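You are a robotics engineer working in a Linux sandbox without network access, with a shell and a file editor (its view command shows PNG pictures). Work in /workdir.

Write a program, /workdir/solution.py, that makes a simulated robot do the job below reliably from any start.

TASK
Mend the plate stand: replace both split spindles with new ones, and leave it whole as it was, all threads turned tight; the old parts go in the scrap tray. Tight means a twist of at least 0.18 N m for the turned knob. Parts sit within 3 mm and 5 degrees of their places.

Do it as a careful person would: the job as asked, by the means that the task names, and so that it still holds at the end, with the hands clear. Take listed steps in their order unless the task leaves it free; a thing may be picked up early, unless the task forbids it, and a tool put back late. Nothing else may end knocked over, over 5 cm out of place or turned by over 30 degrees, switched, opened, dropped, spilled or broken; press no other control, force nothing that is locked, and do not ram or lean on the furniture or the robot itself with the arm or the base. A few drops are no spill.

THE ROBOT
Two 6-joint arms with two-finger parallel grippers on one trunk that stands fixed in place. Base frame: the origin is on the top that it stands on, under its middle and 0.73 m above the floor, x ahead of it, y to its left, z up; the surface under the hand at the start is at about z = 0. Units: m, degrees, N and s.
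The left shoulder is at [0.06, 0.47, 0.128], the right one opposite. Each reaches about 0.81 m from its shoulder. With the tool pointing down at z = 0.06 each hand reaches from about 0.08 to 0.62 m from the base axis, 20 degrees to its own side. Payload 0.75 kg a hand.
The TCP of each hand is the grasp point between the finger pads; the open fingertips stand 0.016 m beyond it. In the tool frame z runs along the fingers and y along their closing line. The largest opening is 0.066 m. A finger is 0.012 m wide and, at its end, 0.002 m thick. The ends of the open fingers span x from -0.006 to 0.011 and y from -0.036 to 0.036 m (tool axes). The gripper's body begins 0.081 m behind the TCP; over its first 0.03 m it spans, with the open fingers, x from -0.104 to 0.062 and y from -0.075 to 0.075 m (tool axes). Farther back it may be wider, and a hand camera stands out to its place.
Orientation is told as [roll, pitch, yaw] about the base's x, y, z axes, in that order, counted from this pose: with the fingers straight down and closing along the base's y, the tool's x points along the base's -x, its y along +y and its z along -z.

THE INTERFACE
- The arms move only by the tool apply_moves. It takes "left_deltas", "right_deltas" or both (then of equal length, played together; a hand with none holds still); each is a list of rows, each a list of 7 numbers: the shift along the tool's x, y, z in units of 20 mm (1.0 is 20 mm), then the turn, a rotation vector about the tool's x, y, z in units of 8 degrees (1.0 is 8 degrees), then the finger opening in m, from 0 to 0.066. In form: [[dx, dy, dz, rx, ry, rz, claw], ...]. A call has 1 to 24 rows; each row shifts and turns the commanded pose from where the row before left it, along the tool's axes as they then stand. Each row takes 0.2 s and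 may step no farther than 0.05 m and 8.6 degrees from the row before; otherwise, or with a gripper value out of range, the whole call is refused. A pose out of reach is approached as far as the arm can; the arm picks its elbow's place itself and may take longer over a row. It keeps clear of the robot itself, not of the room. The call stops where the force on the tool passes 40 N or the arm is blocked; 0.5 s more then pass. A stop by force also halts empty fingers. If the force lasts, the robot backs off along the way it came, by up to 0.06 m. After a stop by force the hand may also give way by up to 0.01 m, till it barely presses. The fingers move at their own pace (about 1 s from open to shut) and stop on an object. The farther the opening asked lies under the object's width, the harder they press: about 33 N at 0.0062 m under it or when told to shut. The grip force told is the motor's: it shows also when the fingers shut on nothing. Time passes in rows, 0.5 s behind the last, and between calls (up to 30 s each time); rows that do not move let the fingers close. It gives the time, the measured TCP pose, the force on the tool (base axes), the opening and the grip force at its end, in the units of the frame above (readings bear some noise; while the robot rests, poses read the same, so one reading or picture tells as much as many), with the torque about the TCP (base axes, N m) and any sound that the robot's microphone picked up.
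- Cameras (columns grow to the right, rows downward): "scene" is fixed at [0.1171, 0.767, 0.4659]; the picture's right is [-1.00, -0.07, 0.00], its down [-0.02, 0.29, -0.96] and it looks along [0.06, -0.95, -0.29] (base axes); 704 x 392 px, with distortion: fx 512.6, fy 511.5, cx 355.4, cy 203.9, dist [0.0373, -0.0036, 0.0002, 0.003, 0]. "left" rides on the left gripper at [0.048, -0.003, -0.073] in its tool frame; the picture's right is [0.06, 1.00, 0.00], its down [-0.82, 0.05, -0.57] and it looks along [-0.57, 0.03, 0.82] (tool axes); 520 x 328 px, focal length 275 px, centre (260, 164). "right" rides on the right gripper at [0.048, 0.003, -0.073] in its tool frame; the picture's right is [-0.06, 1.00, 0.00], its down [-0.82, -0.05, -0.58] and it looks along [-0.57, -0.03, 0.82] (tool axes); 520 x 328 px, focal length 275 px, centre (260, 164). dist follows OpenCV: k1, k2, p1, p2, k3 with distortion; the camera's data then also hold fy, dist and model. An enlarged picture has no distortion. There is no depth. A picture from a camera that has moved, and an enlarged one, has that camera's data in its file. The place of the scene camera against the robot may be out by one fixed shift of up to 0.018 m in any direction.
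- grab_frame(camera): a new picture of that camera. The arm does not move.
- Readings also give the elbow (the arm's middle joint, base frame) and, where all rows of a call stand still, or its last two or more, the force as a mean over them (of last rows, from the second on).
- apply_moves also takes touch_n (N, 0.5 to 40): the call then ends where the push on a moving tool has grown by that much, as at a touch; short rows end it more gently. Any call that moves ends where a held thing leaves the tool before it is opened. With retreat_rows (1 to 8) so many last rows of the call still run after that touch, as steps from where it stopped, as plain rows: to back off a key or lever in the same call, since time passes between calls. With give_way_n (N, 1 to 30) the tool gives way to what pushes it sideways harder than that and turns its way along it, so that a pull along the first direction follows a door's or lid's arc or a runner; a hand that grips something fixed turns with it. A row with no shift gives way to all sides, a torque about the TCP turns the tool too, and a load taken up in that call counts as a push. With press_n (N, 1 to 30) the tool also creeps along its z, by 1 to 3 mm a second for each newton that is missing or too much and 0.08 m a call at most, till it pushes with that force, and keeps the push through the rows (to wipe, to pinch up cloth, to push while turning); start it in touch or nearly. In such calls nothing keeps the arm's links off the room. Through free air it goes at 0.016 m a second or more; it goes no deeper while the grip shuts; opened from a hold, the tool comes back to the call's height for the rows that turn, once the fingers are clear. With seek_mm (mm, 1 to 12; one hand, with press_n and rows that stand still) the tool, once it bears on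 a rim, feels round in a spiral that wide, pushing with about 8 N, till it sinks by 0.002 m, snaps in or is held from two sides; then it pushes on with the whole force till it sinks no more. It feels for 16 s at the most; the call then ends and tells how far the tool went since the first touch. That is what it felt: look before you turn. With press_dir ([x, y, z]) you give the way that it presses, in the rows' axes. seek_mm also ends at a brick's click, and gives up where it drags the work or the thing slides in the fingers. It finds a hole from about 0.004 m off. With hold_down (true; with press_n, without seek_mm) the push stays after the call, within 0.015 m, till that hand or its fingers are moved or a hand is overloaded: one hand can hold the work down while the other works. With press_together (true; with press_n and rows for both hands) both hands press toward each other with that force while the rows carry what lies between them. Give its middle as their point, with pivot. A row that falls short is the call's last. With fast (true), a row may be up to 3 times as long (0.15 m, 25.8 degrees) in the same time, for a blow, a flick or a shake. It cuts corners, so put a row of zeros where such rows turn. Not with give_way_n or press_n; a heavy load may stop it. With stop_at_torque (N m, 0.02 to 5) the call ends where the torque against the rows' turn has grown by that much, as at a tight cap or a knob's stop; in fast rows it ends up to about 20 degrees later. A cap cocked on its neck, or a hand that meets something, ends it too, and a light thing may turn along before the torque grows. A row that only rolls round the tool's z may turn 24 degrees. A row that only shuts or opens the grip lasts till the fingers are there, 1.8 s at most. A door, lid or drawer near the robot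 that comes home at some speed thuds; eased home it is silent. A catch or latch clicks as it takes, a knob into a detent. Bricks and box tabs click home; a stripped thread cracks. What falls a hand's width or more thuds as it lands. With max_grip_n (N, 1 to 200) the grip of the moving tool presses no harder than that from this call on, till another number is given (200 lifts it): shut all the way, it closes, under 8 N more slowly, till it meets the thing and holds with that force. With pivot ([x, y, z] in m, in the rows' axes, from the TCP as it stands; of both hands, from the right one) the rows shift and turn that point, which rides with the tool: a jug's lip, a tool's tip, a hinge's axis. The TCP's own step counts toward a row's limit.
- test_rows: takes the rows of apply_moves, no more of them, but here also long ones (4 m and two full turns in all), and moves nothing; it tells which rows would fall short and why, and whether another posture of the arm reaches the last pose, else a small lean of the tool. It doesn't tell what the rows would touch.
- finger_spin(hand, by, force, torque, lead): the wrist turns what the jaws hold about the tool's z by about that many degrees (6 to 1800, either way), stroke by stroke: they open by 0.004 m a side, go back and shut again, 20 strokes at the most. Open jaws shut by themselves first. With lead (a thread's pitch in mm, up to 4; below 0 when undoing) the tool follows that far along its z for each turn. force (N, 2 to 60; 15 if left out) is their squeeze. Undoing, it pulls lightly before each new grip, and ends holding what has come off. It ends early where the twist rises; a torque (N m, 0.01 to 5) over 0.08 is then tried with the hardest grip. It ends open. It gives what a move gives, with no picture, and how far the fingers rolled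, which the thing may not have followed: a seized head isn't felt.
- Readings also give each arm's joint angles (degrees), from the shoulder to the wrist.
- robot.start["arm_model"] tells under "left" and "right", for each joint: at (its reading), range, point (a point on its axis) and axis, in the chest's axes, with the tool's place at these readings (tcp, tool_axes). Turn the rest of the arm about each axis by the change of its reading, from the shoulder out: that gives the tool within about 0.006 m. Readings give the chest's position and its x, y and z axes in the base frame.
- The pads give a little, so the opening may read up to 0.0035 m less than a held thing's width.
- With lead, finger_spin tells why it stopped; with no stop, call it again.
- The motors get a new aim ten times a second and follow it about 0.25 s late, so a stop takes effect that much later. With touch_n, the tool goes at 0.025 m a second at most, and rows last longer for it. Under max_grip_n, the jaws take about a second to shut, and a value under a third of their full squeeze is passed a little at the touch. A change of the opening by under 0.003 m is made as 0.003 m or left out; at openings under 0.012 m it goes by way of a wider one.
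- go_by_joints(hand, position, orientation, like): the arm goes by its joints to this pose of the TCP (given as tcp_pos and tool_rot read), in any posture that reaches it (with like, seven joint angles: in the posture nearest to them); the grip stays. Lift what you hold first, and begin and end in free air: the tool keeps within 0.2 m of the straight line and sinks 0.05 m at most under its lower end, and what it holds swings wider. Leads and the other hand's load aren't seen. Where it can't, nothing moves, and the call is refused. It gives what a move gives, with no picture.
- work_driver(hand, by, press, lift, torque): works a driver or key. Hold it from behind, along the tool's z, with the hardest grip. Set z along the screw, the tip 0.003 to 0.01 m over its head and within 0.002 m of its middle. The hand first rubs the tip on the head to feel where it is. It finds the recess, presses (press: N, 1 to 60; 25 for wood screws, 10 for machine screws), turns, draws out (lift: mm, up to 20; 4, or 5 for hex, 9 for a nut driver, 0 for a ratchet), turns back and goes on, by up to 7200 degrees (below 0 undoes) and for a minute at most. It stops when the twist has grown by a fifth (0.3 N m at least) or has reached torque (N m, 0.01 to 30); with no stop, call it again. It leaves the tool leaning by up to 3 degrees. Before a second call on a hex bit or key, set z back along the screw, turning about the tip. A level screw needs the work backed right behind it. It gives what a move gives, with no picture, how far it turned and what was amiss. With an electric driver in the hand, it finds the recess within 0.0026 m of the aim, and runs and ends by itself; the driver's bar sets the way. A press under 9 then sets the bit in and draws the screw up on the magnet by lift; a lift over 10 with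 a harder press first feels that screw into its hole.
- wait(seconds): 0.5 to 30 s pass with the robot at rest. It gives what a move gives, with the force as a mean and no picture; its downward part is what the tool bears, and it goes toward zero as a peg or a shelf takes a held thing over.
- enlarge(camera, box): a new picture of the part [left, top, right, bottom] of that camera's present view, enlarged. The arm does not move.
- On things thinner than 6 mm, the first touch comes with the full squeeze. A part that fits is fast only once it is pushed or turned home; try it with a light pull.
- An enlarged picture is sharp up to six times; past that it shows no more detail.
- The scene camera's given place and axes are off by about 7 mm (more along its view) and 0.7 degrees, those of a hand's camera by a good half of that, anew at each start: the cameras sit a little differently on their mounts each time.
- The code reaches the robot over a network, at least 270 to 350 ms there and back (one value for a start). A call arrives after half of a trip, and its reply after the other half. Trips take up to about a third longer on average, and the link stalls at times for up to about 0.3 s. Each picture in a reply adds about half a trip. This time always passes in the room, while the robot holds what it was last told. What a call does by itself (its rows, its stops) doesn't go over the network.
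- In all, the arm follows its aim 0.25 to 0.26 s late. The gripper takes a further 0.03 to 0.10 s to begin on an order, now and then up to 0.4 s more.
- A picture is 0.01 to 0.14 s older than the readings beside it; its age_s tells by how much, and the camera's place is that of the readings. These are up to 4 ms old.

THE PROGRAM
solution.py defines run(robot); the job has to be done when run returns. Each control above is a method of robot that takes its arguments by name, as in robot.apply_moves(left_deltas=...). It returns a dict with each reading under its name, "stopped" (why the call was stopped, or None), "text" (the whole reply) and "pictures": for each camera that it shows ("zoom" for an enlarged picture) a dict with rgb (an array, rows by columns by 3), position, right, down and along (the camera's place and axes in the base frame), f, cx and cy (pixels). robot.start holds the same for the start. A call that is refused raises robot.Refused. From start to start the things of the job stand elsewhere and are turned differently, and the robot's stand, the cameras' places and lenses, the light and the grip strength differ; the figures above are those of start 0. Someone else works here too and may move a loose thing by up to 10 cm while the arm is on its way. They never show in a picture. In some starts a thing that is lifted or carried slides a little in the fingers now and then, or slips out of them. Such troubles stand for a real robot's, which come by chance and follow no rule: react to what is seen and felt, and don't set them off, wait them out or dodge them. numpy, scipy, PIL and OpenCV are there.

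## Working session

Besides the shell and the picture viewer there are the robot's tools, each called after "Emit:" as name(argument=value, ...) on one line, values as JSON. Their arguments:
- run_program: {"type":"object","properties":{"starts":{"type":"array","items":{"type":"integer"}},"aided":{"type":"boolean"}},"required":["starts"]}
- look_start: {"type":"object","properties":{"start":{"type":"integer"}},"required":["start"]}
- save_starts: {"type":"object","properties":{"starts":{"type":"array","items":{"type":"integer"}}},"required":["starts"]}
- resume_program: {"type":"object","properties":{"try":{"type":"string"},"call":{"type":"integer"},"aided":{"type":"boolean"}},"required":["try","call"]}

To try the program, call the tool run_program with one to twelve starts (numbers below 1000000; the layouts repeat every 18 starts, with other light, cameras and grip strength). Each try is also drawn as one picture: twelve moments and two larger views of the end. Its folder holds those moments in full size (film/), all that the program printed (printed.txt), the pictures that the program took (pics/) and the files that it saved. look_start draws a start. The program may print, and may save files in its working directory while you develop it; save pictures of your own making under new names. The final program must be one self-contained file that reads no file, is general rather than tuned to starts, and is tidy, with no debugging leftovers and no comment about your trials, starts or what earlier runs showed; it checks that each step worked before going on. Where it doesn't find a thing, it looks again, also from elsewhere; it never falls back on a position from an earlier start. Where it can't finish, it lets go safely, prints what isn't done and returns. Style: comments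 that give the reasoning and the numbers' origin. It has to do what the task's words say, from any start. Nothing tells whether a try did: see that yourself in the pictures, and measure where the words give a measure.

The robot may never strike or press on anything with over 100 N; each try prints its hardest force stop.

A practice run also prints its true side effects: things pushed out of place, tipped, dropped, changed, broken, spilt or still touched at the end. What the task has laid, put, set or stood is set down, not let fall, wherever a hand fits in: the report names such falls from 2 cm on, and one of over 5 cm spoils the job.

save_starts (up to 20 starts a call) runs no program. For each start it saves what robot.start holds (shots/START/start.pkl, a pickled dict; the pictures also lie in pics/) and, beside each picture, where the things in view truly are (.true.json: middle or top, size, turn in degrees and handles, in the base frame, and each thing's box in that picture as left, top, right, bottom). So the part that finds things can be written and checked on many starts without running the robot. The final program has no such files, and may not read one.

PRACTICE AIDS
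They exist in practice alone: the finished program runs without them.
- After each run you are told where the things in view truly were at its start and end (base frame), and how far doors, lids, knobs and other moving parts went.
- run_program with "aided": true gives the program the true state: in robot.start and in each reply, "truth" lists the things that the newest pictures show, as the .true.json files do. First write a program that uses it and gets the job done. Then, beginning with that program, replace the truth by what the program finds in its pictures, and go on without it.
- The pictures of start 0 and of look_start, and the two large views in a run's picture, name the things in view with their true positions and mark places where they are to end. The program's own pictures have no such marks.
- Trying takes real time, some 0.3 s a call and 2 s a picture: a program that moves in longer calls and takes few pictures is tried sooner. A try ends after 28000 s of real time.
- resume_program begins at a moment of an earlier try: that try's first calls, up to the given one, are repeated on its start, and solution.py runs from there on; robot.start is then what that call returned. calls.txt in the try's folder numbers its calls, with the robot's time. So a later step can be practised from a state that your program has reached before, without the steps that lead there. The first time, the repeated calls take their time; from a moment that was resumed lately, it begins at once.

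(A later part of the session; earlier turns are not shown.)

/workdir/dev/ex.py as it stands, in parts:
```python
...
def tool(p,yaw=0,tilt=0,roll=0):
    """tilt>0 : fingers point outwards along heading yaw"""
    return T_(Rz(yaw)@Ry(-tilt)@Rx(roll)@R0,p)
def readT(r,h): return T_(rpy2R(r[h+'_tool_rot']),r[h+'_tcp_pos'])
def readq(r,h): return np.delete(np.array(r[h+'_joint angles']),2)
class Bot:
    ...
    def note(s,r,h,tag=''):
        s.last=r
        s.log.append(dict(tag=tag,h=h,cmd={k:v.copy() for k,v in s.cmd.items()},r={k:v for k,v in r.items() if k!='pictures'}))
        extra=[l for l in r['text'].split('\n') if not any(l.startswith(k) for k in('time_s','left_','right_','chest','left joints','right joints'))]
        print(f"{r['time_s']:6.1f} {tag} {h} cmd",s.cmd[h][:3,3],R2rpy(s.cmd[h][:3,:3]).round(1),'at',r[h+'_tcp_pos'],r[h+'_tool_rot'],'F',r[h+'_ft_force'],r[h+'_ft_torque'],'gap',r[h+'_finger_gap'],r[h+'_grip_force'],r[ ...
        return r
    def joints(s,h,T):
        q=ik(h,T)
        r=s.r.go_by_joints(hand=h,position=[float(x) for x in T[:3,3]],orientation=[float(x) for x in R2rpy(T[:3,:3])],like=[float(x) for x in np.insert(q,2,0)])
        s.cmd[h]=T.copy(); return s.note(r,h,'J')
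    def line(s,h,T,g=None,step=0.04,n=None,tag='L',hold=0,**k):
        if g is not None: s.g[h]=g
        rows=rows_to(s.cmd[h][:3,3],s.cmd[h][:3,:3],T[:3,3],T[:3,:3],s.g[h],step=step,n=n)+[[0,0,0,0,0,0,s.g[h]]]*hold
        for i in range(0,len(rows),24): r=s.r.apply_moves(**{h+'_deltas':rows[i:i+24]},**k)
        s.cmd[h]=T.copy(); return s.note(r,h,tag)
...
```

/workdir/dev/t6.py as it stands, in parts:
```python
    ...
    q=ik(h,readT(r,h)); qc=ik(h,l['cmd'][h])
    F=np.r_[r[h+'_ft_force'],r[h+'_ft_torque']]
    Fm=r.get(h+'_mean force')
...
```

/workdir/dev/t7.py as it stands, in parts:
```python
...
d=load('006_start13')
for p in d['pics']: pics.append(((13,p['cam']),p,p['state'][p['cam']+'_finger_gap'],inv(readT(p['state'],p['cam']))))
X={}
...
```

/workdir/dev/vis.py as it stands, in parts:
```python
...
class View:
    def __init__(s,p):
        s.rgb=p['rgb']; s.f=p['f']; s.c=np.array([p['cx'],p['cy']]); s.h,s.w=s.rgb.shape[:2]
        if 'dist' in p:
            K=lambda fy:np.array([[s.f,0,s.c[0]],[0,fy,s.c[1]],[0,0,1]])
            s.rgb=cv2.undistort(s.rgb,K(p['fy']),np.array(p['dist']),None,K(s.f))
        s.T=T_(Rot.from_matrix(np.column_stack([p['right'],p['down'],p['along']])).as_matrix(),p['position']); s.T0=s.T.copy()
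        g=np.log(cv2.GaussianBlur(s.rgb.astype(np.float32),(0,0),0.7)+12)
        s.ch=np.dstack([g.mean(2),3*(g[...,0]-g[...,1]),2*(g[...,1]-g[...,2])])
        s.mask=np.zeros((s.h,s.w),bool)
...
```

```bash
mkdir -p /workdir/dev/src; cd /workdir/dev/src
cat > a_geometry.py <<'EOF'
import itertools

import cv2
import numpy as np
from scipy.spatial.transform import Rotation

MM, DEG = 0.001, np.pi / 180
X, Y, Z = np.eye(3)


class Trouble(Exception):
    """A step that did not work and that the program cannot put right."""


# ---------------------------------------------------------------- geometry

def turn(axis, angle):
    """Rotation about coordinate axis 0, 1 or 2; takes arrays of angles too."""
    c, s = np.cos(angle), np.sin(angle)
    R = np.zeros(np.shape(angle) + (3, 3))
    i, j = (axis + 1) % 3, (axis + 2) % 3
    R[..., axis, axis] = 1
    R[..., i, i] = R[..., j, j] = c
    R[..., j, i], R[..., i, j] = s, -s
    return R


def rot(vector):
    return cv2.Rodrigues(np.array(vector, float))[0]


def rotvec(R):
    return Rotation.from_matrix(R).as_rotvec()


def pose(p=(0, 0, 0), R=np.eye(3)):
    T = np.eye(4)
    T[:3, :3], T[:3, 3] = R, p
    return T


def flat(x, y, yaw, z=0):
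    return pose((x, y, z), turn(2, yaw))


def inv(T):
    return pose(-T[:3, :3].T @ T[:3, 3], T[:3, :3].T)


def apply(T, points):
    return np.asarray(points) @ T[:3, :3].T + T[:3, 3]


def raised(T, height):
    return pose(height * Z) @ T


def unit(v):
    return v / (np.linalg.norm(v, axis=-1, keepdims=True) + 1e-12)


def heading(v):
    return np.arctan2(v[1], v[0])


def angle(a, b):
    return np.arccos(np.clip(unit(a) @ unit(b), -1, 1))


def apart(A, B):
    """Distance and angle between two poses."""
    return np.linalg.norm(A[:3, 3] - B[:3, 3]), np.linalg.norm(rotvec(A[:3, :3].T @ B[:3, :3]))


def between(A, B, t):
    R = A[:3, :3] @ rot(t * rotvec(A[:3, :3].T @ B[:3, :3]))
    return pose((1 - t) * A[:3, 3] + t * B[:3, 3], R)


def adjoint(T):
    """Maps a small shift and turn in the frame T to one about the world's origin."""
    R = T[:3, :3]
    return np.block([[R, np.cross(T[:3, 3], R.T).T], [np.zeros((3, 3)), R]])


def spread(shift, tilt):
    """Six standard deviations from mm and degrees, each one number or three."""
    return np.r_[np.broadcast_to(shift, 3) * MM, np.broadcast_to(tilt, 3) * DEG]


DOWN = np.diag([-1., 1, -1])        # the tool's axes at roll, pitch and yaw 0


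def tool_pose(p, yaw, tilt=0, roll=0):
    """The fingers point down, and by `tilt` towards the heading `yaw`."""
    return pose(p, turn(2, yaw) @ turn(1, -tilt) @ turn(0, roll) @ DOWN)


# -------------------------------------------------------------- kinematics
# Link sizes as robot.start["arm_model"] gives them. The upper arm is cranked.
UPPER, FORE, HAND, CRANK = 0.30594, 0.3, 0.1997, 11.31 * DEG


def chain(q):
    """Elbow, wrist and the link rotations in the shoulder's frame; q may be a stack."""
    q = np.moveaxis(np.asarray(q), -1, 0)
    A = turn(2, q[0])
    elbow = (A @ turn(1, q[1] + CRANK))[..., 2] * UPPER
    B = A @ turn(1, q[1] + q[2])
    C = B @ turn(2, q[3]) @ turn(1, q[4])
    return elbow, elbow + B[..., 2] * FORE, A, B, C @ turn(2, q[5]), C


def forward(q):
    _, wrist, _, _, D, _ = chain(q)
    return pose(wrist + D[:, 2] * HAND, D)


def inverse(T):
    """The elbow-up joint angles for a tool pose in the shoulder's frame, or None."""
    w = T[:3, 3] - T[:3, 2] * HAND
    d = np.linalg.norm(w)
    if not 0.05 < d < UPPER + FORE:
        return None
    swing, lean = heading(w), np.arctan2(np.hypot(w[0], w[1]), w[2])
    upper = lean - np.arccos((UPPER**2 + d * d - FORE**2) / (2 * UPPER * d)) - CRANK
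    fore = lean + np.arccos((FORE**2 + d * d - UPPER**2) / (2 * FORE * d))
    M = (turn(2, swing) @ turn(1, fore)).T @ T[:3, :3]
    return np.array([swing, upper, fore - upper, np.arctan2(M[1, 2], M[0, 2]),
                     np.arccos(np.clip(M[2, 2], -1, 1)), np.arctan2(M[2, 1], -M[2, 0])])


def joint_axes(q):
    """Each joint's axis and a point on it."""
    elbow, wrist, A, B, D, C = chain(q)
    return (np.array([Z, A[:, 1], A[:, 1], B[:, 2], C[:, 1], D[:, 2]]),
            np.array([0 * Z, 0 * Z, elbow, wrist, wrist, wrist]))


def weight_torque(q):
    """Torque of the links' weight on each joint; rough masses do, as the give is estimated."""
    axes, points = joint_axes(q)
    hand = points[3] + chain(q)[4] @ [-0.015, 0, 0.07]
    torque = np.zeros(6)
    for last, mass, at in ((1, 0.8, points[2] / 2), (2, 0.6, (points[2] + points[3]) / 2), (5, 0.9, hand)):
        torque[:last + 1] += (axes * np.cross(at - points, -9.81 * mass * Z)).sum(1)[:last + 1]
    return torque
EOF
cat > b_filter.py <<'EOF'


# -------------------------------------------------------------- estimation
# The readings are millimetres and degrees off, and the tenons need better than a millimetre.
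# So one Kalman filter holds the errors of both arms and all cameras together with the poses
# of all things, and every picture refines all of them. Its z = 0 is the table top.

class Filter:
    SIZE = 160

    def __init__(self):
        self.P = np.zeros((self.SIZE, self.SIZE))
        self.frames, self.used = [], 0

    def claim(self, frame, sigma):
        k = slice(self.used, self.used + len(sigma))
        self.used = k.stop
        self.P[k, k] = np.diag(sigma**2)
        self.frames.append(frame)
        return k

    def root(self):
        """S with S S' = P: errors are S z with z of unit spread."""
        value, vector = np.linalg.eigh(self.P)
        keep = value > 1e-14
        return vector[:, keep] * np.sqrt(value[keep])

    def correct(self, dx):
        for frame in self.frames:
            frame.correct(dx[frame.k])

    def save(self):
        return self.P.copy(), [(f.parent, f.local.copy()) for f in self.frames]

    def restore(self, saved):
        self.P = saved[0].copy()
        for frame, (parent, local) in zip(self.frames, saved[1]):
            frame.parent, frame.local = parent, local.copy()


class Frame:
    """An uncertain pose `local` in its parent frame (None is the table)."""

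    def __init__(self, filter_, parent, local, sigma):
        self.filter, self.parent, self.local = filter_, parent, local
        self.k = filter_.claim(self, sigma)

    @property
    def T(self):
        return self.local if self.parent is None else self.parent.T @ self.local

    @property
    def p(self):
        return self.T[:3, 3]

    def jacobian(self):
        """How the frame moves in the world with each of the filter's errors."""
        A = np.zeros((6, Filter.SIZE)) if self.parent is None else self.parent.jacobian()
        A[:, self.k] += adjoint(self.T)
        return A

    def correct(self, dx):
        self.local = self.local @ pose(dx[:3], rot(dx[3:]))

    def loosen(self, sigma):
        self.filter.P[self.k, self.k] += np.diag(sigma**2)

    def put(self, parent, local, sigma):
        """Forget what was known of this pose and start from a new one."""
        self.parent, self.local = parent, local
        self.filter.P[self.k, :] = self.filter.P[:, self.k] = 0
        self.loosen(sigma)

    def attach(self, parent):
        """Ride on another frame from now on, with all that is known kept."""
        T, A = self.T, self.jacobian()
        if parent is not None:
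            A = A - parent.jacobian()
        M = np.eye(Filter.SIZE)
        M[self.k] = adjoint(inv(T)) @ A
        self.filter.P = M @ self.filter.P @ M.T
        self.parent, self.local = parent, T if parent is None else inv(parent.T) @ T


class Joints(Frame):
    """An arm's chain. `local` holds each joint's zero error, and its give in rad per N m."""

    def __init__(self, filter_, shoulder):
        sigma = np.array([2, 2, 2, 2, 2, 2, 0, 0.4, 0.4, 1, 1, 0]) * DEG
        super().__init__(filter_, shoulder, np.zeros(12), sigma)
        self.q = np.zeros(6)

    def true(self, q):
        return q + self.local[:6] + self.local[6:] * weight_torque(q)

    def reading(self, q_true):
        q = q_true - self.local[:6]
        for _ in range(2):
            q = q + q_true - self.true(q)
        return q

    @property
    def T(self):
        return self.parent.T @ forward(self.true(self.q))

    def jacobian(self):
        axes, points = joint_axes(self.true(self.q))
        J = adjoint(self.parent.T) @ np.vstack([np.cross(points, axes).T, axes.T])
        A = self.parent.jacobian()
        A[:, self.k] += np.hstack([J, J * weight_torque(self.q)])
        return A

    def correct(self, dx):
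        self.local = self.local + dx
EOF
cat > c_shapes.py <<'EOF'


# ------------------------------------------------------------------ shapes

class Thing(Frame):
    """A rigid thing of boxes (two corners) and lathe-turned parts (x, y, profile of r and z), in mm."""

    def __init__(self, filter_, name, boxes=(), lathes=()):
        super().__init__(filter_, None, np.eye(4), np.zeros(6))
        self.name, self.known = name, False
        self.boxes = np.array(boxes, float).reshape(-1, 2, 3) * MM
        self.lathes = [(np.array([x, y]) * MM, np.array(p, float) * MM) for x, y, p in lathes]
        hulls = [[[*(o - p[:, 0].max()), p[0, 1]], [*(o + p[:, 0].max()), p[-1, 1]]] for o, p in self.lathes]
        self.hulls = np.concatenate([self.boxes, np.reshape(hulls, (-1, 2, 3))])
        self.lo, self.hi = self.hulls[:, 0].min(0), self.hulls[:, 1].max(0)

    def put(self, parent, local, sigma):
        super().put(parent, local, sigma)
        self.known = True

    @property
    def middle(self):
        return apply(self.T, (self.lo + self.hi) / 2)

    def corners(self):
        return np.array(list(itertools.product(*zip(self.lo, self.hi))))

    def outline(self, eye, step):
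        """Points on the edges that face `eye`, `step` rad apart, each with its tangent, its outward
        normal and whether it borders on the background. All in the thing's own frame."""
        parts = []

        def add(points, tangents, normals, rim=True):
            parts.append(np.column_stack([points, *(np.broadcast_to(a, points.shape) for a in (tangents, normals)),
                                          np.full(len(points), rim)]))

        def along(length, distance):
            n = max(1, int(length / distance / step))
            return (np.arange(n) + 0.5) / n

        for box, a, i, j in itertools.product(self.boxes, range(3), (0, 1), (0, 1)):
            u, v = (a + 1) % 3, (a + 2) % 3
            faces = (eye[u] > box[i, u]) == i, (eye[v] > box[j, v]) == j
            if any(faces):
                p, normal = box.mean(0), np.zeros(3)
                p[u], p[v], normal[u], normal[v] = box[i, u], box[j, v], 2 * i - 1, 2 * j - 1
                length = box[1, a] - box[0, a]
                t = along(length, np.linalg.norm(p - eye)) - 0.5
                add(p + np.outer(t * length, np.eye(3)[a]), np.eye(3)[a], normal, not all(faces))
        for o, profile in self.lathes:
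            rho, phi = np.hypot(*(eye[:2] - o)) + 1e-9, heading(eye[:2] - o)
            distance = np.hypot(rho, eye[2] - profile[:, 1].mean())
            runs = np.diff(profile, axis=0)
            slopes = unit(runs)
            for i, ((r, z), (dr, dz)) in enumerate(zip(profile, slopes)):
                grazing = (dz * r - dr * (z - eye[2])) / (dz * rho + 1e-12)
                if abs(grazing) < 1:                        # the two silhouette lines of this cone
                    rz = profile[i] + np.outer(along(np.hypot(*runs[i]), distance), runs[i])
                    for a in (phi + np.arccos(grazing), phi - np.arccos(grazing)):
                        out = np.array([np.cos(a), np.sin(a)])
                        add(np.column_stack([o + rz[:, :1] * out, rz[:, 1]]), [*(out * dr), dz], [*(out * dz), -dr])
                if i and r > 0 and slopes[i - 1, 0] * dz > slopes[i - 1, 1] * dr:   # a convex rim
                    a = phi + 2 * np.pi * along(2 * np.pi * r, distance * 0.8)
                    seen = [s[1] * (rho * np.cos(a - phi) - r) > s[0] * (eye[2] - z) for s in slopes[i - 1:i + 1]]
                    a = a[seen[0] != seen[1]]
                    out, s = np.column_stack([np.cos(a), np.sin(a), 0 * a]), slopes[i - 1] + slopes[i]
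                    add([*o, z] + r * out, np.cross(Z, out), out * s[1] - Z * s[0])
        parts = np.vstack(parts)
        return parts[:, :3], parts[:, 3:6], parts[:, 6:9], parts[:, 9] > 0

    def hides(self, eye, points, grow=-0.3 * MM):
        """Which of the points (own frame) the thing covers as seen from `eye`."""
        d = points - eye
        d[abs(d) < 1e-9] = 1e-9
        hidden = np.zeros(len(d), bool)

        def crosses(box, rays):
            t0, t1 = (box[0] - grow - eye) / rays, (box[1] + grow - eye) / rays
            enter, leave = np.minimum(t0, t1).max(1), np.maximum(t0, t1).min(1)
            return (enter < leave) & (enter < 1) & (leave > 0)

        for box in self.boxes:
            hidden |= crosses(box, d)
        for (o, profile), hull in zip(self.lathes, self.hulls[len(self.boxes):]):
            near = np.flatnonzero(crosses(hull, d))
            e, rays = eye[:2] - o, d[near]
            levels = np.linspace(profile[0, 1] + 2e-4, profile[-1, 1] - 2e-4, 24)
            closest = -(rays[:, :2] @ e) / (rays[:, :2]**2).sum(1)
            t = np.clip(np.column_stack([closest, (levels - eye[2]) / rays[:, 2:]]), 0, 1)
            r = np.interp(eye[2] + t * rays[:, 2:], profile[:, 1], profile[:, 0], -1, -1)
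            hidden[near] |= (np.hypot(e[0] + t * rays[:, :1], e[1] + t * rays[:, 1:2]) < r + grow).any(1)
        return hidden

    def distance(self, points, T=None):
        """Distance of world points from the thing, below zero inside it."""
        p = apply(inv(self.T if T is None else T), points)[..., None, :]
        out = np.maximum(self.hulls[:, 0] - p, p - self.hulls[:, 1])
        return (np.linalg.norm(np.maximum(out, 0), axis=-1) + np.minimum(out.max(-1), 0)).min(-1)

    def balls(self):
        """A row of balls (x, y, z, r) that stands for a slim thing when it is carried."""
        size = self.hi - self.lo
        r, axis = np.sort(size)[1] / 2, np.eye(3)[size.argmax()]
        steps = np.linspace(-1, 1, int(size.max() / r / 1.5) + 1) * (size.max() / 2 - r)
        return np.column_stack([(self.lo + self.hi) / 2 + np.outer(steps, axis), np.full(len(steps), r)])


# Sizes in mm, measured from close pictures. The stand's x runs along it, y from front to back.
ROW_Y, POST_X, HOLE_X = -45, (-118, 118), (-70.5, -23.5, 23.5, 70.5)
SEAT_Z, BASE_Z, RAIL_Z, KNOB_Z, STUD_Z = 22, 36, 156, 176, 188
POST = [(0, 36), (10.5, 36), (10.5, 48), (7.5, 52), (10, 60), (10, 100), (8, 136), (10, 144), (10.5, 156),
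        (3, 156), (3, 188), (0, 188)]
DOWEL = [(0, 36), (5.5, 36), (5.5, 101), (0, 101)]
STAND = dict(
    boxes=[[(-140, -65, 12), (140, -25, 36)], [(-140, 25, 12), (140, 65, 36)], [(-126, -75, 0), (-102.5, 75, 12)],
           [(102.5, -75, 0), (126, 75, 12)], [(-135, 33.4, 101), (135, 57, 115)]],
    lathes=[(x, ROW_Y, POST) for x in POST_X] + [(x, 45, DOWEL) for x in (-117.5, *HOLE_X, 117.5)])
RAIL = dict(boxes=[[(-135, -13, 0), (135, 13, 20)]])
KNOB = dict(lathes=[(0, 0, [(0, 0), (11, 0), (11, 4), (8, 9), (14.5, 14), (14.5, 27), (10, 32), (0, 34)])])
SPINDLE = dict(lathes=[(0, 0, [(0, 0), (4, 0), (4, 14), (6.5, 14), (6.5, 22), (5, 26), (6.5, 60), (5, 122),
                               (6.5, 126), (6.5, 134), (4, 134), (4, 146), (2, 148), (0, 148)])])
BLOCK = dict(boxes=[[(-25, -50, 0), (25, 50, 22)]])
TRAY = dict(boxes=[[(-42.5, -95, 0), (42.5, 95, 4)], [(-42.5, -95, 0), (-39.5, 95, 30)], [(39.5, -95, 0), (42.5, 95, 30)],
                   [(-42.5, -95, 0), (42.5, -92, 30)], [(-42.5, 92, 0), (42.5, 95, 30)]])
LEAFLET = dict(boxes=[[(-210, -97, 0), (210, 97, 265)]])
EOF
cat > d_vision.py <<'EOF'


# ------------------------------------------------------------------ vision

# A finger's outline in the tool's frame (mm; y counts from the pad), measured in the hand's own
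# pictures: up the near outer edge, over the tip and down the far inner edge. Then its knuckle.
FINGER = np.array([(16.75, 19.15, -25), (8.16, 1.69, 16.61), (8.16, 0.08, 16.61), (-1.68, 0, 16.45),
                   (-15.55, 3.82, -22)])
KNUCKLE = np.array([(31, 4, -46), (31, 80, -46)])


def finger(points, gap, side):
    return (points * MM + [0, gap / 2, 0]) * [1, side, 1]


class View:
    """One picture, with the frame of the camera that took it."""

    def __init__(self, picture, camera):
        self.camera, self.rgb, self.f = camera, picture["rgb"], picture["f"]
        self.centre = np.array([picture["cx"], picture["cy"]]) - 0.5
        self.size = np.array(self.rgb.shape[1::-1])
        if "dist" in picture:
            def matrix(fy):
                return np.array([[self.f, 0, self.centre[0]], [0, fy, self.centre[1]], [0, 0, 1]])
            self.rgb = cv2.undistort(self.rgb, matrix(picture["fy"]), np.array(picture["dist"]), None, matrix(self.f))
        # Logarithms make edges independent of the light; hue differences are small, so they count more.
        g = np.log(cv2.GaussianBlur(self.rgb.astype(np.float32), (0, 0), 0.7) + 12)
        self.tones = np.dstack([g.mean(2), 3 * (g[..., 0] - g[..., 1]), 2 * (g[..., 1] - g[..., 2])])
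        self.mask = np.zeros(self.rgb.shape[:2], np.uint8)      # the hand's own fingers
        self.balls = np.zeros((0, 4))                           # arms that may stand in the way
        self.T = camera.T

    def pixels(self, points):
        p = (np.asarray(points) - self.T[:3, 3]) @ self.T[:3, :3]
        return p[..., :2] / np.maximum(p[..., 2:], 1e-3) * self.f + self.centre

    def rays(self, pixels):
        d = (np.asarray(pixels, float) - self.centre) / self.f
        return unit(np.concatenate([d, np.ones_like(d[..., :1])], -1) @ self.T[:3, :3].T)

    def mask_fingers(self, tool, gap):
        for side in (-1, 1):
            blade = self.pixels(apply(tool, finger(FINGER, gap, side)))
            knuckle = self.pixels(apply(tool, finger(KNUCKLE, gap, side)))
            far = blade[4] + 2 * (blade[4] - blade[3])
            for shape in ([*blade[:4], far], [*knuckle, [knuckle[1, 0], far[1]], far]):
                cv2.fillPoly(self.mask, [np.clip(shape, -3e4, 3e4).astype(np.int32)], 1)
        self.mask = cv2.dilate(self.mask, np.ones((9, 9)))

    def inside(self, u, border=3):
        return (u > border).all(-1) & (u < self.size - 1 - border).all(-1)

    def visible(self, points, things):
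        u = self.pixels(points)
        free = self.inside(u)
        free[free] = self.mask[u[free, 1].astype(int), u[free, 0].astype(int)] == 0
        eye = self.T[:3, 3]
        if len(self.balls):
            d, c = points[free] - eye, self.balls[:, :3] - eye
            t = np.clip(d @ c.T / (d * d).sum(1)[:, None], 0, 1)
            free[free] = (np.linalg.norm(t[..., None] * d[:, None] - c, axis=2) > self.balls[:, 3]).all(1)
        for thing in things:
            back = inv(thing.T)
            free[free] = ~thing.hides(apply(back, eye), apply(back, points[free]))
        return free

    def edges(self, things, others, step=5):
        """Where the things' edges should show: world points, pixels, normals and the thing's number."""
        self.T, parts = self.camera.T, []
        for number, thing in enumerate(things):
            T = thing.T
            points, tangents, normals, rim = thing.outline(apply(inv(T), self.T[:3, 3]), step / self.f)
            parts.append(np.column_stack([apply(T, points), tangents @ T[:3, :3].T, normals @ T[:3, :3].T, rim,
                                          np.full(len(rim), number)]))
        parts = np.vstack(parts)
        parts = parts[self.visible(parts[:, :3], {*things, *others})]
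        return self.project(parts[:, :3], parts[:, 3:6], parts[:, 6:9]) + (parts[:, 10].astype(int),)

    def project(self, points, tangents, normals):
        u = self.pixels(points)
        n = unit((self.pixels(points + 1e-4 * tangents) - u)[..., ::-1] * 1e4 * [1, -1])
        outward = ((self.pixels(points + 1e-4 * normals) - u) * n).sum(-1, keepdims=True) >= 0
        return points, u, np.where(outward, n, -n)

    def steps_across(self, u, n, reach):
        """The steps in tone within `reach` pixels along the normals: offsets, strengths, tone changes."""
        k, tones = np.arange(-reach - 2, reach + 3), 0
        for aside in (-1.5, 0, 1.5):
            at = ((u + aside * n[:, ::-1] * [1, -1])[:, None] + k[:, None] * n[:, None]).astype(np.float32)
            tones += cv2.remap(self.tones, at[..., 0], at[..., 1], cv2.INTER_LINEAR, borderMode=cv2.BORDER_REPLICATE)
        slope = (tones[:, 2:] - tones[:, :-2]) / 6
        size = np.linalg.norm(slope, axis=2)
        a, b, c = size[:, :-2], size[:, 1:-1], size[:, 2:]
        offsets = k[2:-2] + np.clip(0.5 * (a - c) / np.minimum(a - 2 * b + c, -1e-9), -0.5, 0.5)
        return offsets, np.where((b >= a) & (b > c), b, 0), slope[:, 1:-1]

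    def sensitivity(self, points, n):
        """Pixels along the normal per small world shift and turn of the points."""
        R = self.T[:3, :3]
        p = (points - self.T[:3, 3]) @ R
        J = (np.column_stack([n, -(n * p[:, :2]).sum(1) / p[:, 2]]) * (self.f / p[:, 2:])) @ R.T
        return np.hstack([J, np.cross(points, J)])

    def edge_maps(self):
        """For eight directions, how much an edge that runs that way stands out near each pixel."""
        if not hasattr(self, "maps"):
            gx, gy = cv2.Sobel(self.tones, -1, 1, 0) / 8, cv2.Sobel(self.tones, -1, 0, 1) / 8
            total, maps = (gx**2 + gy**2).sum(2), []
            for a in np.arange(8) * np.pi / 8:
                share = ((gx * np.cos(a) + gy * np.sin(a))**2).sum(2) / (total + 1e-9)
                m = (share**3 * total / (total + 0.04**2)).astype(np.float32)
                m = cv2.GaussianBlur(cv2.dilate(m, np.ones((3, 3))), (0, 0), 1.5)
                m -= cv2.blur(m, (21, 21))
                m[self.mask > 0] = m[[0, -1]] = m[:, [0, -1]] = 0
                maps.append(m)
            self.maps = np.array(maps)
        return self.maps

    def support(self, u, n):
        """Sum of the edge maps over the last axis of pixels and normals."""
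        way = np.round(np.arctan2(n[..., 1], n[..., 0]) * 8 / np.pi).astype(int) % 8
        u = np.clip(np.round(u), 0, self.size - 1).astype(int)
        return self.edge_maps()[way, u[..., 1], u[..., 0]].sum(-1)


def match(offsets, strength, H, z, sigma):
    """Softly pair edge points with the steps in the picture and solve for the whitened errors `z`."""
    dz = np.zeros_like(z)
    for _ in range(5):
        fit = strength * np.exp(-0.5 * ((offsets - (H @ dz)[:, None]) / sigma)**2)
        total = fit.sum(1)
        target, weight = (fit * offsets).sum(1) / (total + 1e-9), total / (total + 0.15)
        # Neighbouring points on an edge err alike, so each counts as half a measurement.
        weighted = H.T * weight * 0.5 / sigma**2
        information = weighted @ H + np.eye(len(z))
        dz = np.linalg.solve(information, weighted @ target - z)
    return dz, information, weight


def calibrate_camera(view, tool, gap):
    """Find how a hand's camera sits on its mount from the outline of the dark fingers."""
    filter_ = tool.filter
    S = filter_.root()
    z = np.zeros(S.shape[1])
    for reach, sigma in ((36, 16), (24, 9), (14, 5), (8, 2.5), (4, 1.2), (3, 0.7), (3, 0.6)):
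        view.T, parts = view.camera.T, []
        for side, (i, count, start, end) in itertools.product((-1, 1), ((0, 20, .3, .97), (2, 5, .2, .8), (3, 24, .03, .95))):
            a, b = apply(tool.T, finger(FINGER[i:i + 2], gap, side))
            outward = tool.T[:3, :3] @ ([1, side, 0] if i == 0 else [0, -side, 0])
            parts.append(view.project(a + np.outer(np.linspace(start, end, count), b - a), b - a, outward))
        points, u, n = map(np.vstack, zip(*parts))
        points, u, n = (a[view.inside(u)] for a in (points, u, n))
        offsets, strength, slope = view.steps_across(u, n, reach)
        strength = np.where(slope[..., 0] > 0, strength, 0)**2
        H = view.sensitivity(points, n) @ (tool.jacobian() - view.camera.jacobian()) @ S
        dz, information, weight = match(offsets, strength / (strength + 0.1**2), H, z, sigma)
        z += dz
        filter_.correct(S @ dz)
    filter_.P = S @ np.linalg.solve(information, S.T)
    return weight.mean()


def fit_edges(view, things, others, loose=6):
    """Refine the filter until the things' edges lie on the picture's. `loose` is how many pixels
    they may be off at first. Returns for each thing how many edge points show and the share found."""
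    filter_ = view.camera.filter
    S = filter_.root()
    z = np.zeros(S.shape[1])
    stages = [s for s in (8, 5, 3, 2, 1.3) if s < loose] + [0.9, 0.9]
    for sigma in stages:
        points, u, n, owner = view.edges(things, others)
        if len(u) < 8:
            return [(0, 0)] * len(things)
        offsets, strength, _ = view.steps_across(u, n, int(2.2 * sigma + 2))
        J, camera = view.sensitivity(points, n), view.camera.jacobian()
        H = np.zeros((len(u), len(z)))
        for number, thing in enumerate(things):
            H[owner == number] = J[owner == number] @ ((thing.jacobian() - camera) @ S)
        dz, information, weight = match(offsets, strength**2 / (strength**2 + 0.025**2), H, z, sigma)
        z += dz
        filter_.correct(S @ dz)
    filter_.P = S @ np.linalg.solve(information, S.T)
    view.T, view.surprise = view.camera.T, np.linalg.norm(z)
    return [((owner == k).sum(), weight[owner == k].sum() / max(1, (owner == k).sum())) for k in range(len(things))]


def align(view, things, others, rng):
    """Where the filter is too unsure for fit_edges: draw likely errors, keep those under which the
    edges lie best on the picture's, and draw again around them. Returns the doubt it began with, in pixels."""
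    filter_ = view.camera.filter
    points, u, n, owner = view.edges(things, others, step=7)
    if len(u) < 8:
        return 0
    S, camera = filter_.root(), view.camera.jacobian()
    H = np.zeros((len(u), 2, S.shape[1]))
    for number, thing in enumerate(things):
        mine, A = owner == number, (thing.jacobian() - camera) @ S
        for axis in (0, 1):
            H[mine, axis] = view.sensitivity(points[mine], np.tile(np.eye(2)[axis], (mine.sum(), 1))) @ A
    U, size, V = np.linalg.svd(H.reshape(2 * len(u), -1) / np.sqrt(len(u)), full_matrices=False)
    doubt, keep = np.linalg.norm(size), size > 0.7
    if doubt < 2.5 or not keep.any():
        return doubt
    modes = (U * size)[:, keep].T * np.sqrt(len(u))
    best, reach = np.zeros((1, keep.sum())), np.full(keep.sum(), 1.3)
    for count in (6000, 2500, 1500, 1000, 600):
        draws = best[rng.integers(len(best), size=count)] + rng.normal(size=(count, keep.sum())) * reach
        draws = np.vstack([best, draws])
        score = np.concatenate([view.support(u + (d @ modes).reshape(len(d), -1, 2), n)
                                for d in np.array_split(draws, 8)]) - 0.004 * len(u) * (draws**2).sum(1) / 2
        best = draws[np.argsort(-score)[:max(4, count // 100)]]
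        reach = np.minimum(reach * 0.75, np.maximum(count / 1200, 1) / size[keep])
    filter_.correct(S @ (V[keep].T @ best[0]))
    return doubt
EOF
```

```text
(no output)
```

```bash
cd /workdir/dev/src
python3 - <<'EOF'
s=open('d_vision.py').read()
i=s.index('def fit_edges')
s=s[:i]+'''def align(view, things, others, S, rng):
    """Where the filter is too unsure to pair edges one by one: draw likely errors, keep those under
    which the edges lie best on the picture's, and draw again around them."""
    points, u, n, owner = view.edges(things, others, step=7)
    if len(u) < 8:
        return np.zeros(S.shape[1])
    H, camera = np.zeros((len(u), 2, S.shape[1])), view.camera.jacobian()
    for number, thing in enumerate(things):
        mine, A = owner == number, (thing.jacobian() - camera) @ S
        for axis in (0, 1):
            H[mine, axis] = view.sensitivity(points[mine], np.tile(np.eye(2)[axis], (mine.sum(), 1))) @ A
    U, size, V = np.linalg.svd(H.reshape(2 * len(u), -1) / np.sqrt(len(u)), full_matrices=False)
    keep = size > 0.8                                   # the errors that move the edges by about a pixel
    if size[0] < 2:
        return np.zeros(S.shape[1])
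    modes = (U * size)[:, keep].T * np.sqrt(len(u))
    best, reach = np.zeros((1, keep.sum())), np.full(keep.sum(), 1.3)
    for count in (6000, 2400, 1600, 1000, 600):
        draws = best[rng.integers(len(best), size=count)] + rng.normal(size=(count, keep.sum())) * reach
        draws = np.vstack([best, draws])
        score = np.concatenate([view.support(u + (d @ modes).reshape(len(d), -1, 2), n)
                                for d in np.array_split(draws, 8)]) / len(u) - 0.002 * (draws**2).sum(1)
        best = draws[np.argsort(-score)[:count // 100]]
        reach = np.minimum(reach * 0.75, count / 1000 / size[keep])
    return V[keep].T @ best[0]


def fit_edges(view, things, others, rng):
    """Refine the filter until the things' edges lie on the picture's. Returns, for each thing, how
    many of its edge points should show and the share of them that was found."""
    filter_ = view.camera.filter
    S = filter_.root()
    z = align(view, things, others, S, rng)
    filter_.correct(S @ z)
    for sigma in (3.5, 2.2, 1.4, 0.9, 0.9):
        points, u, n, owner = view.edges(things, others)
        if len(u) < 8:
            return {thing: (0, 0) for thing in things}
        offsets, strength, _ = view.steps_across(u, n, int(2.2 * sigma + 2))
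        J, camera = view.sensitivity(points, n), view.camera.jacobian()
        H = np.zeros((len(u), len(z)))
        for number, thing in enumerate(things):
            H[owner == number] = J[owner == number] @ ((thing.jacobian() - camera) @ S)
        dz, information, weight = match(offsets, strength**2 / (strength**2 + 0.025**2), H, z, sigma)
        z += dz
        filter_.correct(S @ dz)
    filter_.P = S @ np.linalg.solve(information, S.T)
    view.T, view.surprise = view.camera.T, np.linalg.norm(z)
    return {thing: ((owner == k).sum(), weight[owner == k].sum() / max(1, (owner == k).sum()))
            for k, thing in enumerate(things)}
'''
open('d_vision.py','w').write(s)
EOF
cat > e_arm.py <<'EOF'


# ------------------------------------------------------------------- an arm

OPEN = 0.066
# How far a joint rests from its command: its sag, and its friction against the way it last moved.
SAG = np.array([0, -0.5, -0.65, 0, 0, 0]) * DEG
FRICTION = np.array([0.25, 0.35, 0.55, 0.15, 0.25, 0.4]) * DEG
# Balls (x, y, z, r in mm, tool frame) that cover a finger, y from its pad, and the gripper's body.
FINGER_BALLS = np.array([(3, 2, 11, 5.5), (2, 4, 0, 9), (1, 9, -17, 15), (2, 12, -38, 22), (6, 12, -62, 26)])
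BODY_BALLS = np.array([(x, y, -104, 24) for x in (-82, -50, -18, 12, 40) for y in (-52, -17, 17, 52)]
                      + [(48, 0, -80, 14), (-70, 0, -140, 35), (0, 0, -150, 48), (0, 0, -200, 45)])


def camera_pose(picture):
    axes = np.column_stack([picture["right"], picture["down"], picture["along"]])
    return pose(picture["position"], Rotation.from_matrix(axes).as_matrix())


class Arm:
    """Moves one hand to true poses. It plans in the joints, where friction and sag can be undone."""

    def __init__(self, world, name):
        self.world, self.robot, self.name = world, world.robot, name
        side = 1 if name == "left" else -1
        self.shoulder = pose((0.06, 0.47 * side, 0.128))
        # Joint ranges with a margin. The first joint meets the trunk at 78 degrees inwards, and an
        # upper arm that leans far back may touch the room behind the shoulder.
        swing = (-76.5, 65) if side > 0 else (-65, 76.5)
        self.limits = np.array([swing, (-40, 67), (18, 165), (-170, 170), (12, 123), (-170, 170)]).T * DEG
        self.base = Frame(world.filter, None, self.shoulder, spread(4, 1))
        self.joints = Joints(world.filter, self.base)
        self.tool = Frame(world.filter, self.joints, np.eye(4), np.zeros(6))    # what the model misses here
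        self.friction, self.way = FRICTION.copy(), np.zeros(6)
        self.held, self.grip = None, OPEN
        self.read(self.robot.start)
        mount = inv(self.reading) @ camera_pose(self.robot.start["pictures"][name])
        self.camera = Frame(world.filter, self.tool, mount, spread((3, 3, 5), 0.3))
        self.command = self.q + SAG

    @property
    def T(self):
        return self.tool.T

    @property
    def q_true(self):
        return self.joints.true(self.q)

    def read(self, reply):
        def value(key):
            return np.array(reply[f"{self.name}_{key}"])
        R = Rotation.from_euler("xyz", value("tool_rot"), degrees=True).as_matrix() @ DOWN
        self.reading = pose(value("tcp_pos"), R)
        self.gap, self.squeeze = float(value("finger_gap")), float(value("grip_force"))
        self.force, self.torque = value("ft_force"), value("ft_torque")
        self.q = inverse(inv(self.shoulder) @ self.reading)
        # What the arm's model misses (0.4 mm, 0.2 degrees) changes as the joints move, over some 15 degrees.
        kept = np.exp(-np.linalg.norm(self.q - self.joints.q) / (15 * DEG))
        P, k = self.world.filter.P, self.tool.k
        P[k, :] *= kept
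        P[:, k] *= kept
        self.tool.local = between(np.eye(4), self.tool.local, kept)
        self.tool.loosen(spread(0.4, 0.2) * np.sqrt(1 - kept**2))
        self.joints.q = self.q

    def solve(self, T):
        """The true joint angles for a true tool pose, or None if it is out of reach."""
        q = inverse(inv(self.base.T) @ T @ inv(self.tool.local))
        if q is not None:
            read = q - self.joints.local[:6]
            if (read > self.limits[0]).all() and (read < self.limits[1]).all():
                return q
        return None

    def balls(self, q, gap, load=()):
        """World balls (..., n, 4) that cover the arm at true joint angles `q`, with `load` in its hand."""
        fingers = [(FINGER_BALLS * MM + [0, gap / 2, 0, 0]) * [1, side, 1, 1] for side in (-1, 1)]
        hand = np.vstack([*fingers, BODY_BALLS * MM, np.reshape(load, (-1, 4))])
        elbow, wrist, _, _, D, _ = chain(q)
        points = wrist[..., None, :] + (hand[:, :3] + HAND * Z) @ np.swapaxes(D, -1, -2)
        links = [elbow * t for t in (0.6, 0.8, 1)] + [elbow + (wrist - elbow) * t for t in (0.2, 0.4, 0.6, 0.8)]
        points = apply(self.base.T, np.concatenate([points, np.stack(links, -2)], -2))
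        radii = np.r_[hand[:, 3], [0.045] * len(links)]
        return np.concatenate([points, np.broadcast_to(radii[:, None], points.shape[:-1] + (1,))], -1)

    def load(self, thing=None, grasp=None):
        """The balls of a thing held with `grasp` (its pose in the tool's frame); by default of what is held."""
        if thing is None:
            if self.held is None:
                return ()
            thing, grasp = self.held, self.held.local
        balls = thing.balls()
        return np.column_stack([apply(grasp, balls[:, :3]), balls[:, 3]])

    def call(self, control, **arguments):
        reply = getattr(self.robot, control)(**arguments)
        self.world.read(reply)
        self.lost = bool(reply["stopped"]) or "short" in reply["text"]
        return reply

    def play(self, path, grip=None, pressing=False, **options):
        """Send joint readings to pass through, one a row, each with the friction added that its
        joints will meet. Returns whether all rows ran."""
        self.grip = self.grip if grip is None else grip
        start, rows, way = self.q, [], self.way
        at, before = start if not pressing else self.command - SAG - way * self.friction, forward(self.command)
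        for q in path:
            moves = abs(q - at) > 0.04 * DEG
            way, at = np.where(moves, np.sign(q - at), way), np.where(moves, q, at)
            self.command = at + SAG + way * self.friction
            after = forward(self.command)
            step = inv(before) @ after
            rows.append([*(step[:3, 3] / 0.02), *(rotvec(step[:3, :3]) / (8 * DEG)), self.grip])
            before = after
        for i in range(0, len(rows), 24):
            self.call("apply_moves", **{f"{self.name}_deltas": np.array(rows[i:i + 24]).tolist()}, **options)
            if self.lost:
                self.anchor()
                return False
        if not pressing:
            # A joint that turned round and ended short of its aim has more friction than was thought.
            turned = (way * self.way < 0) & (abs(at - start) < 5 * DEG)
            self.friction = np.clip(self.friction + 0.2 * turned * way * (at - self.q), 0.5 * FRICTION, 2 * FRICTION)
            self.command = self.q + SAG + way * self.friction
        self.way = way
        return True

    def anchor(self):
        """After a stop or a control that moves by itself, the command is only known from the readings."""
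        self.way, self.command = np.zeros(6), self.q + SAG

    def rows(self, corners, step):
        """Joint readings along straight joint-space legs, close enough for one row each."""
        path = []
        for a, b in zip(corners, corners[1:]):
            fine = [forward(q) for q in np.linspace(a, b, 9)]
            size = np.max([apart(A, B) for A, B in zip(fine, fine[1:])], 0) * 8
            path += list(np.linspace(a, b, int(max(size[0] / step, size[1] / (5.5 * DEG))) + 2)[1:])
        return [self.joints.reading(q) for q in path]

    def line(self, T, step=0.02, **options):
        """Move the tool straight to a true pose."""
        start = self.T
        distance, turned = apart(start, T)
        count = int(max(distance / step, turned / (5.5 * DEG))) + 1
        path = [inverse(inv(self.base.T) @ between(start, T, t) @ inv(self.tool.local))
                for t in np.arange(1, count + 1) / count]
        if any(q is None for q in path):
            raise Trouble(f"the {self.name} hand cannot reach that far")
        return self.play([self.joints.reading(q) for q in path], **options)

    def settle(self, T, tolerance=0.4 * MM, point=0 * Z, tries=5):
        """Creep up on a true pose until `point` (tool frame) is within the tolerance."""
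        for _ in range(tries):
            miss = np.linalg.norm(apply(self.T, point) - apply(T, point))
            if miss < tolerance and apart(self.T, T)[1] < 0.25 * DEG + tolerance / 0.1:
                return True
            self.line(T)
        return False

    def fingers(self, grip, **options):
        self.grip = grip
        self.call("apply_moves", **{f"{self.name}_deltas": [[0, 0, 0, 0, 0, 0, grip]]}, **options)

    def travel(self, T, margin=0.025):
        """Go round everything that is known to a true pose."""
        for _ in range(3):
            goal = self.solve(T)
            if goal is None:
                raise Trouble(f"the {self.name} hand cannot reach that place")
            if self.play(self.rows(self.route(goal, margin), 0.03 if self.held else 0.038)):
                return
        raise Trouble(f"the {self.name} arm is held up on its way")

    def route(self, goal, margin):
        """Corners of a free path in the joints: two random trees grow together, then shortcuts are taken."""
        start, rng, load, gap = self.q_true, self.world.rng, self.load(), max(self.gap, self.grip)
        weights = np.array([0.5, 0.5, 0.4, 0.2, 0.25, 0.12])          # about m of travel per rad
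        ends = np.array([start, goal])
        room = self.world.clearance(self, ends, gap, load)

        def free(a, b):
            q = np.linspace(a, b, int(np.linalg.norm((a - b) * weights) / 0.012) + 2)
            # Close to its two ends a path need be no freer than they are.
            away = np.linalg.norm((q[:, None] - ends) * weights, axis=2)
            need = np.minimum(margin, (room - 0.002 + 0.15 * away).min(1))
            return (self.world.clearance(self, q, gap, load) >= need).all()

        path, trees = [start, goal], ([[start]], [[goal]])
        for attempt in itertools.count():
            if attempt == 0 and free(start, goal):
                return path
            if attempt > 600:
                raise Trouble(f"no free way for the {self.name} arm")
            mine, other = trees[attempt % 2], trees[1 - attempt % 2]
            branch = mine[rng.integers(len(mine))]
            q = branch[-1] + rng.normal(size=6) * rng.uniform(0.02, 0.1) / weights + [0, -0.1, -0.05, 0, 0, 0]
            q = np.clip(q, *(self.limits + self.joints.local[:6]))
            if free(branch[-1], q):
                mine.append(branch + [q])
                nearest = min(other, key=lambda b: np.linalg.norm((b[-1] - q) * weights))
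                if free(q, nearest[-1]):
                    path = (mine[-1] + nearest[::-1])[::-1 if attempt % 2 else 1]
                    break
        for _ in range(40):
            s = np.sort(rng.uniform(0, len(path) - 1, 2))
            i, j = s.astype(int)
            a, b = (path[k] + (t - k) * (path[k + 1] - path[k]) for k, t in zip((i, j), s))
            if i < j and free(a, b):
                path = path[:i + 1] + [a, b] + path[j + 1:]
        corners = [start]
        while len(path) > 1:
            path = path[next((k for k in range(len(path) - 1, 1, -1) if free(path[0], path[k])), 1):]
            corners.append(path[0])
        return corners
EOF
cat > f_world.py <<'EOF'


# ---------------------------------------------------------------- the world

ON_TABLE = np.array([1, 1, 0, 0, 0, 1])         # a thing that stands on the table can only slide and turn


class World:
    """The robot, its cameras and the things."""

    def __init__(self, robot):
        self.robot, self.filter, self.rng = robot, Filter(), np.random.default_rng(0)
        self.arms = [Arm(self, name) for name in ("left", "right")]
        self.scene = Frame(self.filter, None, camera_pose(robot.start["pictures"]["scene"]), spread(10, 1))
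        self.things = []
        self.stand, self.rail = self.add("plate stand", STAND), self.add("top rail", RAIL)
        self.knobs = [self.add("knob", KNOB) for _ in POST_X]
        self.row = [self.add("spindle", SPINDLE) for _ in HOLE_X]
        self.block, self.tray = self.add("spindle block", BLOCK), self.add("scrap tray", TRAY)
        self.spares = [self.add("new spindle", SPINDLE) for _ in range(2)]
        self.leaflet = self.add("leaflet", LEAFLET)
        # The camera pole rises from the base's origin and leans back.
        self.pole = np.array([(0, 0, 0.01, 0.045)] + [(-0.35 * z, 0, z, 0.025) for z in np.arange(0.03, 0.7, 0.03)])

    def add(self, name, shape):
        self.things.append(Thing(self.filter, name, **shape))
        return self.things[-1]

    def read(self, reply):
        for arm in self.arms:
            arm.read(reply)

    def other(self, arm):
        return self.arms[1 - self.arms.index(arm)]

    def clearance(self, arm, q, gap, load=(), ignore=()):
        """The least room that the arm and its load have at each of the true joint angles `q`."""
        balls = arm.balls(q, gap, load)
        points, radii = balls[..., :3], balls[..., 3]
        room = points[..., 2].copy()
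        low, high = points.reshape(-1, 3).min(0) - 0.1, points.reshape(-1, 3).max(0) + 0.1
        for thing in self.things:
            if thing.known and thing is not arm.held and thing not in ignore:
                corners = apply(thing.T, thing.corners())
                near = ((points > corners.min(0) - 0.1) & (points < corners.max(0) + 0.1)).all(-1)
                room[near] = np.minimum(room[near], thing.distance(points[near]))
        other = self.other(arm)
        obstacles = np.vstack([self.pole, other.balls(other.q_true, other.gap) + [0, 0, 0, 0.015]])
        obstacles = obstacles[((obstacles[:, :3] > low) & (obstacles[:, :3] < high)).all(1)]
        if len(obstacles):
            gaps = np.linalg.norm(points[..., None, :] - obstacles[:, :3], axis=-1) - obstacles[:, 3]
            room = np.minimum(room, gaps.min(-1))
        return (room - radii).min(-1)

    def view(self, arm=None, box=None, picture=None):
        """A picture from an arm's camera or the scene camera, enlarged if a box is given."""
        name = arm.name if arm else "scene"
        if picture is None and box is None:
            picture = self.robot.grab_frame(camera=name)["pictures"][name]
        elif picture is None:
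            picture = self.robot.enlarge(camera=name, box=[int(b) for b in box])["pictures"]["zoom"]
        view = View(picture, arm.camera if arm else self.scene)
        view.balls = np.vstack([self.pole] + [a.balls(a.q_true, a.gap) for a in self.arms if a is not arm])
        if arm:
            view.mask_fingers(arm.T, arm.gap)
        return view

    def fit(self, view, things):
        return fit_edges(view, [t for t in things if t.known],
                         [t for t in self.things if t.known and t is not self.leaflet], self.rng)
EOF
cat > ../build.py <<'EOF'
import glob,sys
def core(): return ''.join(open(f).read() for f in sorted(glob.glob('/workdir/dev/src/*.py')))
if __name__=='__main__':
    open('/workdir/dev/core.py','w').write(core())
EOF
cd ..; python3 build.py; cat > t8.py <<'EOF'
from core import *
import pickle,time
np.set_printoptions(precision=2,suppress=True,linewidth=160)
class Fake:
    def __init__(s,st): s.start=st
F,M,X0=pickle.load(open('/tmp/F.pkl','rb'))
E=[]
for i in range(36):
    st=pickle.load(open(f'/workdir/shots/{i}/start.pkl','rb')); w=World(Fake(st))
    for a in w.arms:
        t=time.time(); v=w.view(a,picture=st['pictures'][a.name]); q=calibrate_camera(v,a.tool,a.gap)
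        m=M[(i,a.name)]; Tm=X0[a.name]@pose(m[:3]/1000,rot(np.radians(m[3:]))); D=inv(Tm)@a.camera.local
        e=np.r_[D[:3,3]*1000,rotvec(D[:3,:3])/DEG]; E.append(e)
        if abs(e[:3]).max()>1 or i<2: print(i,a.name,round(q,2),e,np.sqrt(np.diag(w.filter.P)[a.camera.k])/spread(1,1),round(time.time()-t,2))
print(np.std(E,0))
EOF
python3 t8.py
```

```text
0 left 0.84 [ 0.07 -0.34  0.55 -0.04 -0.04  0.07] [0.41 0.3  0.17 0.2  0.22 0.07] 0.09
0 right 0.85 [-0.23 -0.25  0.46 -0.03  0.1  -0.04] [0.37 0.28 0.16 0.18 0.2  0.07] 0.08
1 left 0.85 [ 0.37 -0.3   0.4  -0.09 -0.19  0.04] [0.42 0.31 0.17 0.2  0.22 0.07] 0.08
1 right 0.85 [-0.01 -0.18  0.51  0.03 -0.01 -0.01] [0.38 0.27 0.15 0.18 0.21 0.07] 0.08
26 right 0.85 [ 1.93 -1.85  5.38 -0.02 -0.34  0.43] [0.37 0.28 0.16 0.18 0.21 0.07] 0.1
[0.32 0.22 0.59 0.08 0.13 0.06]
```

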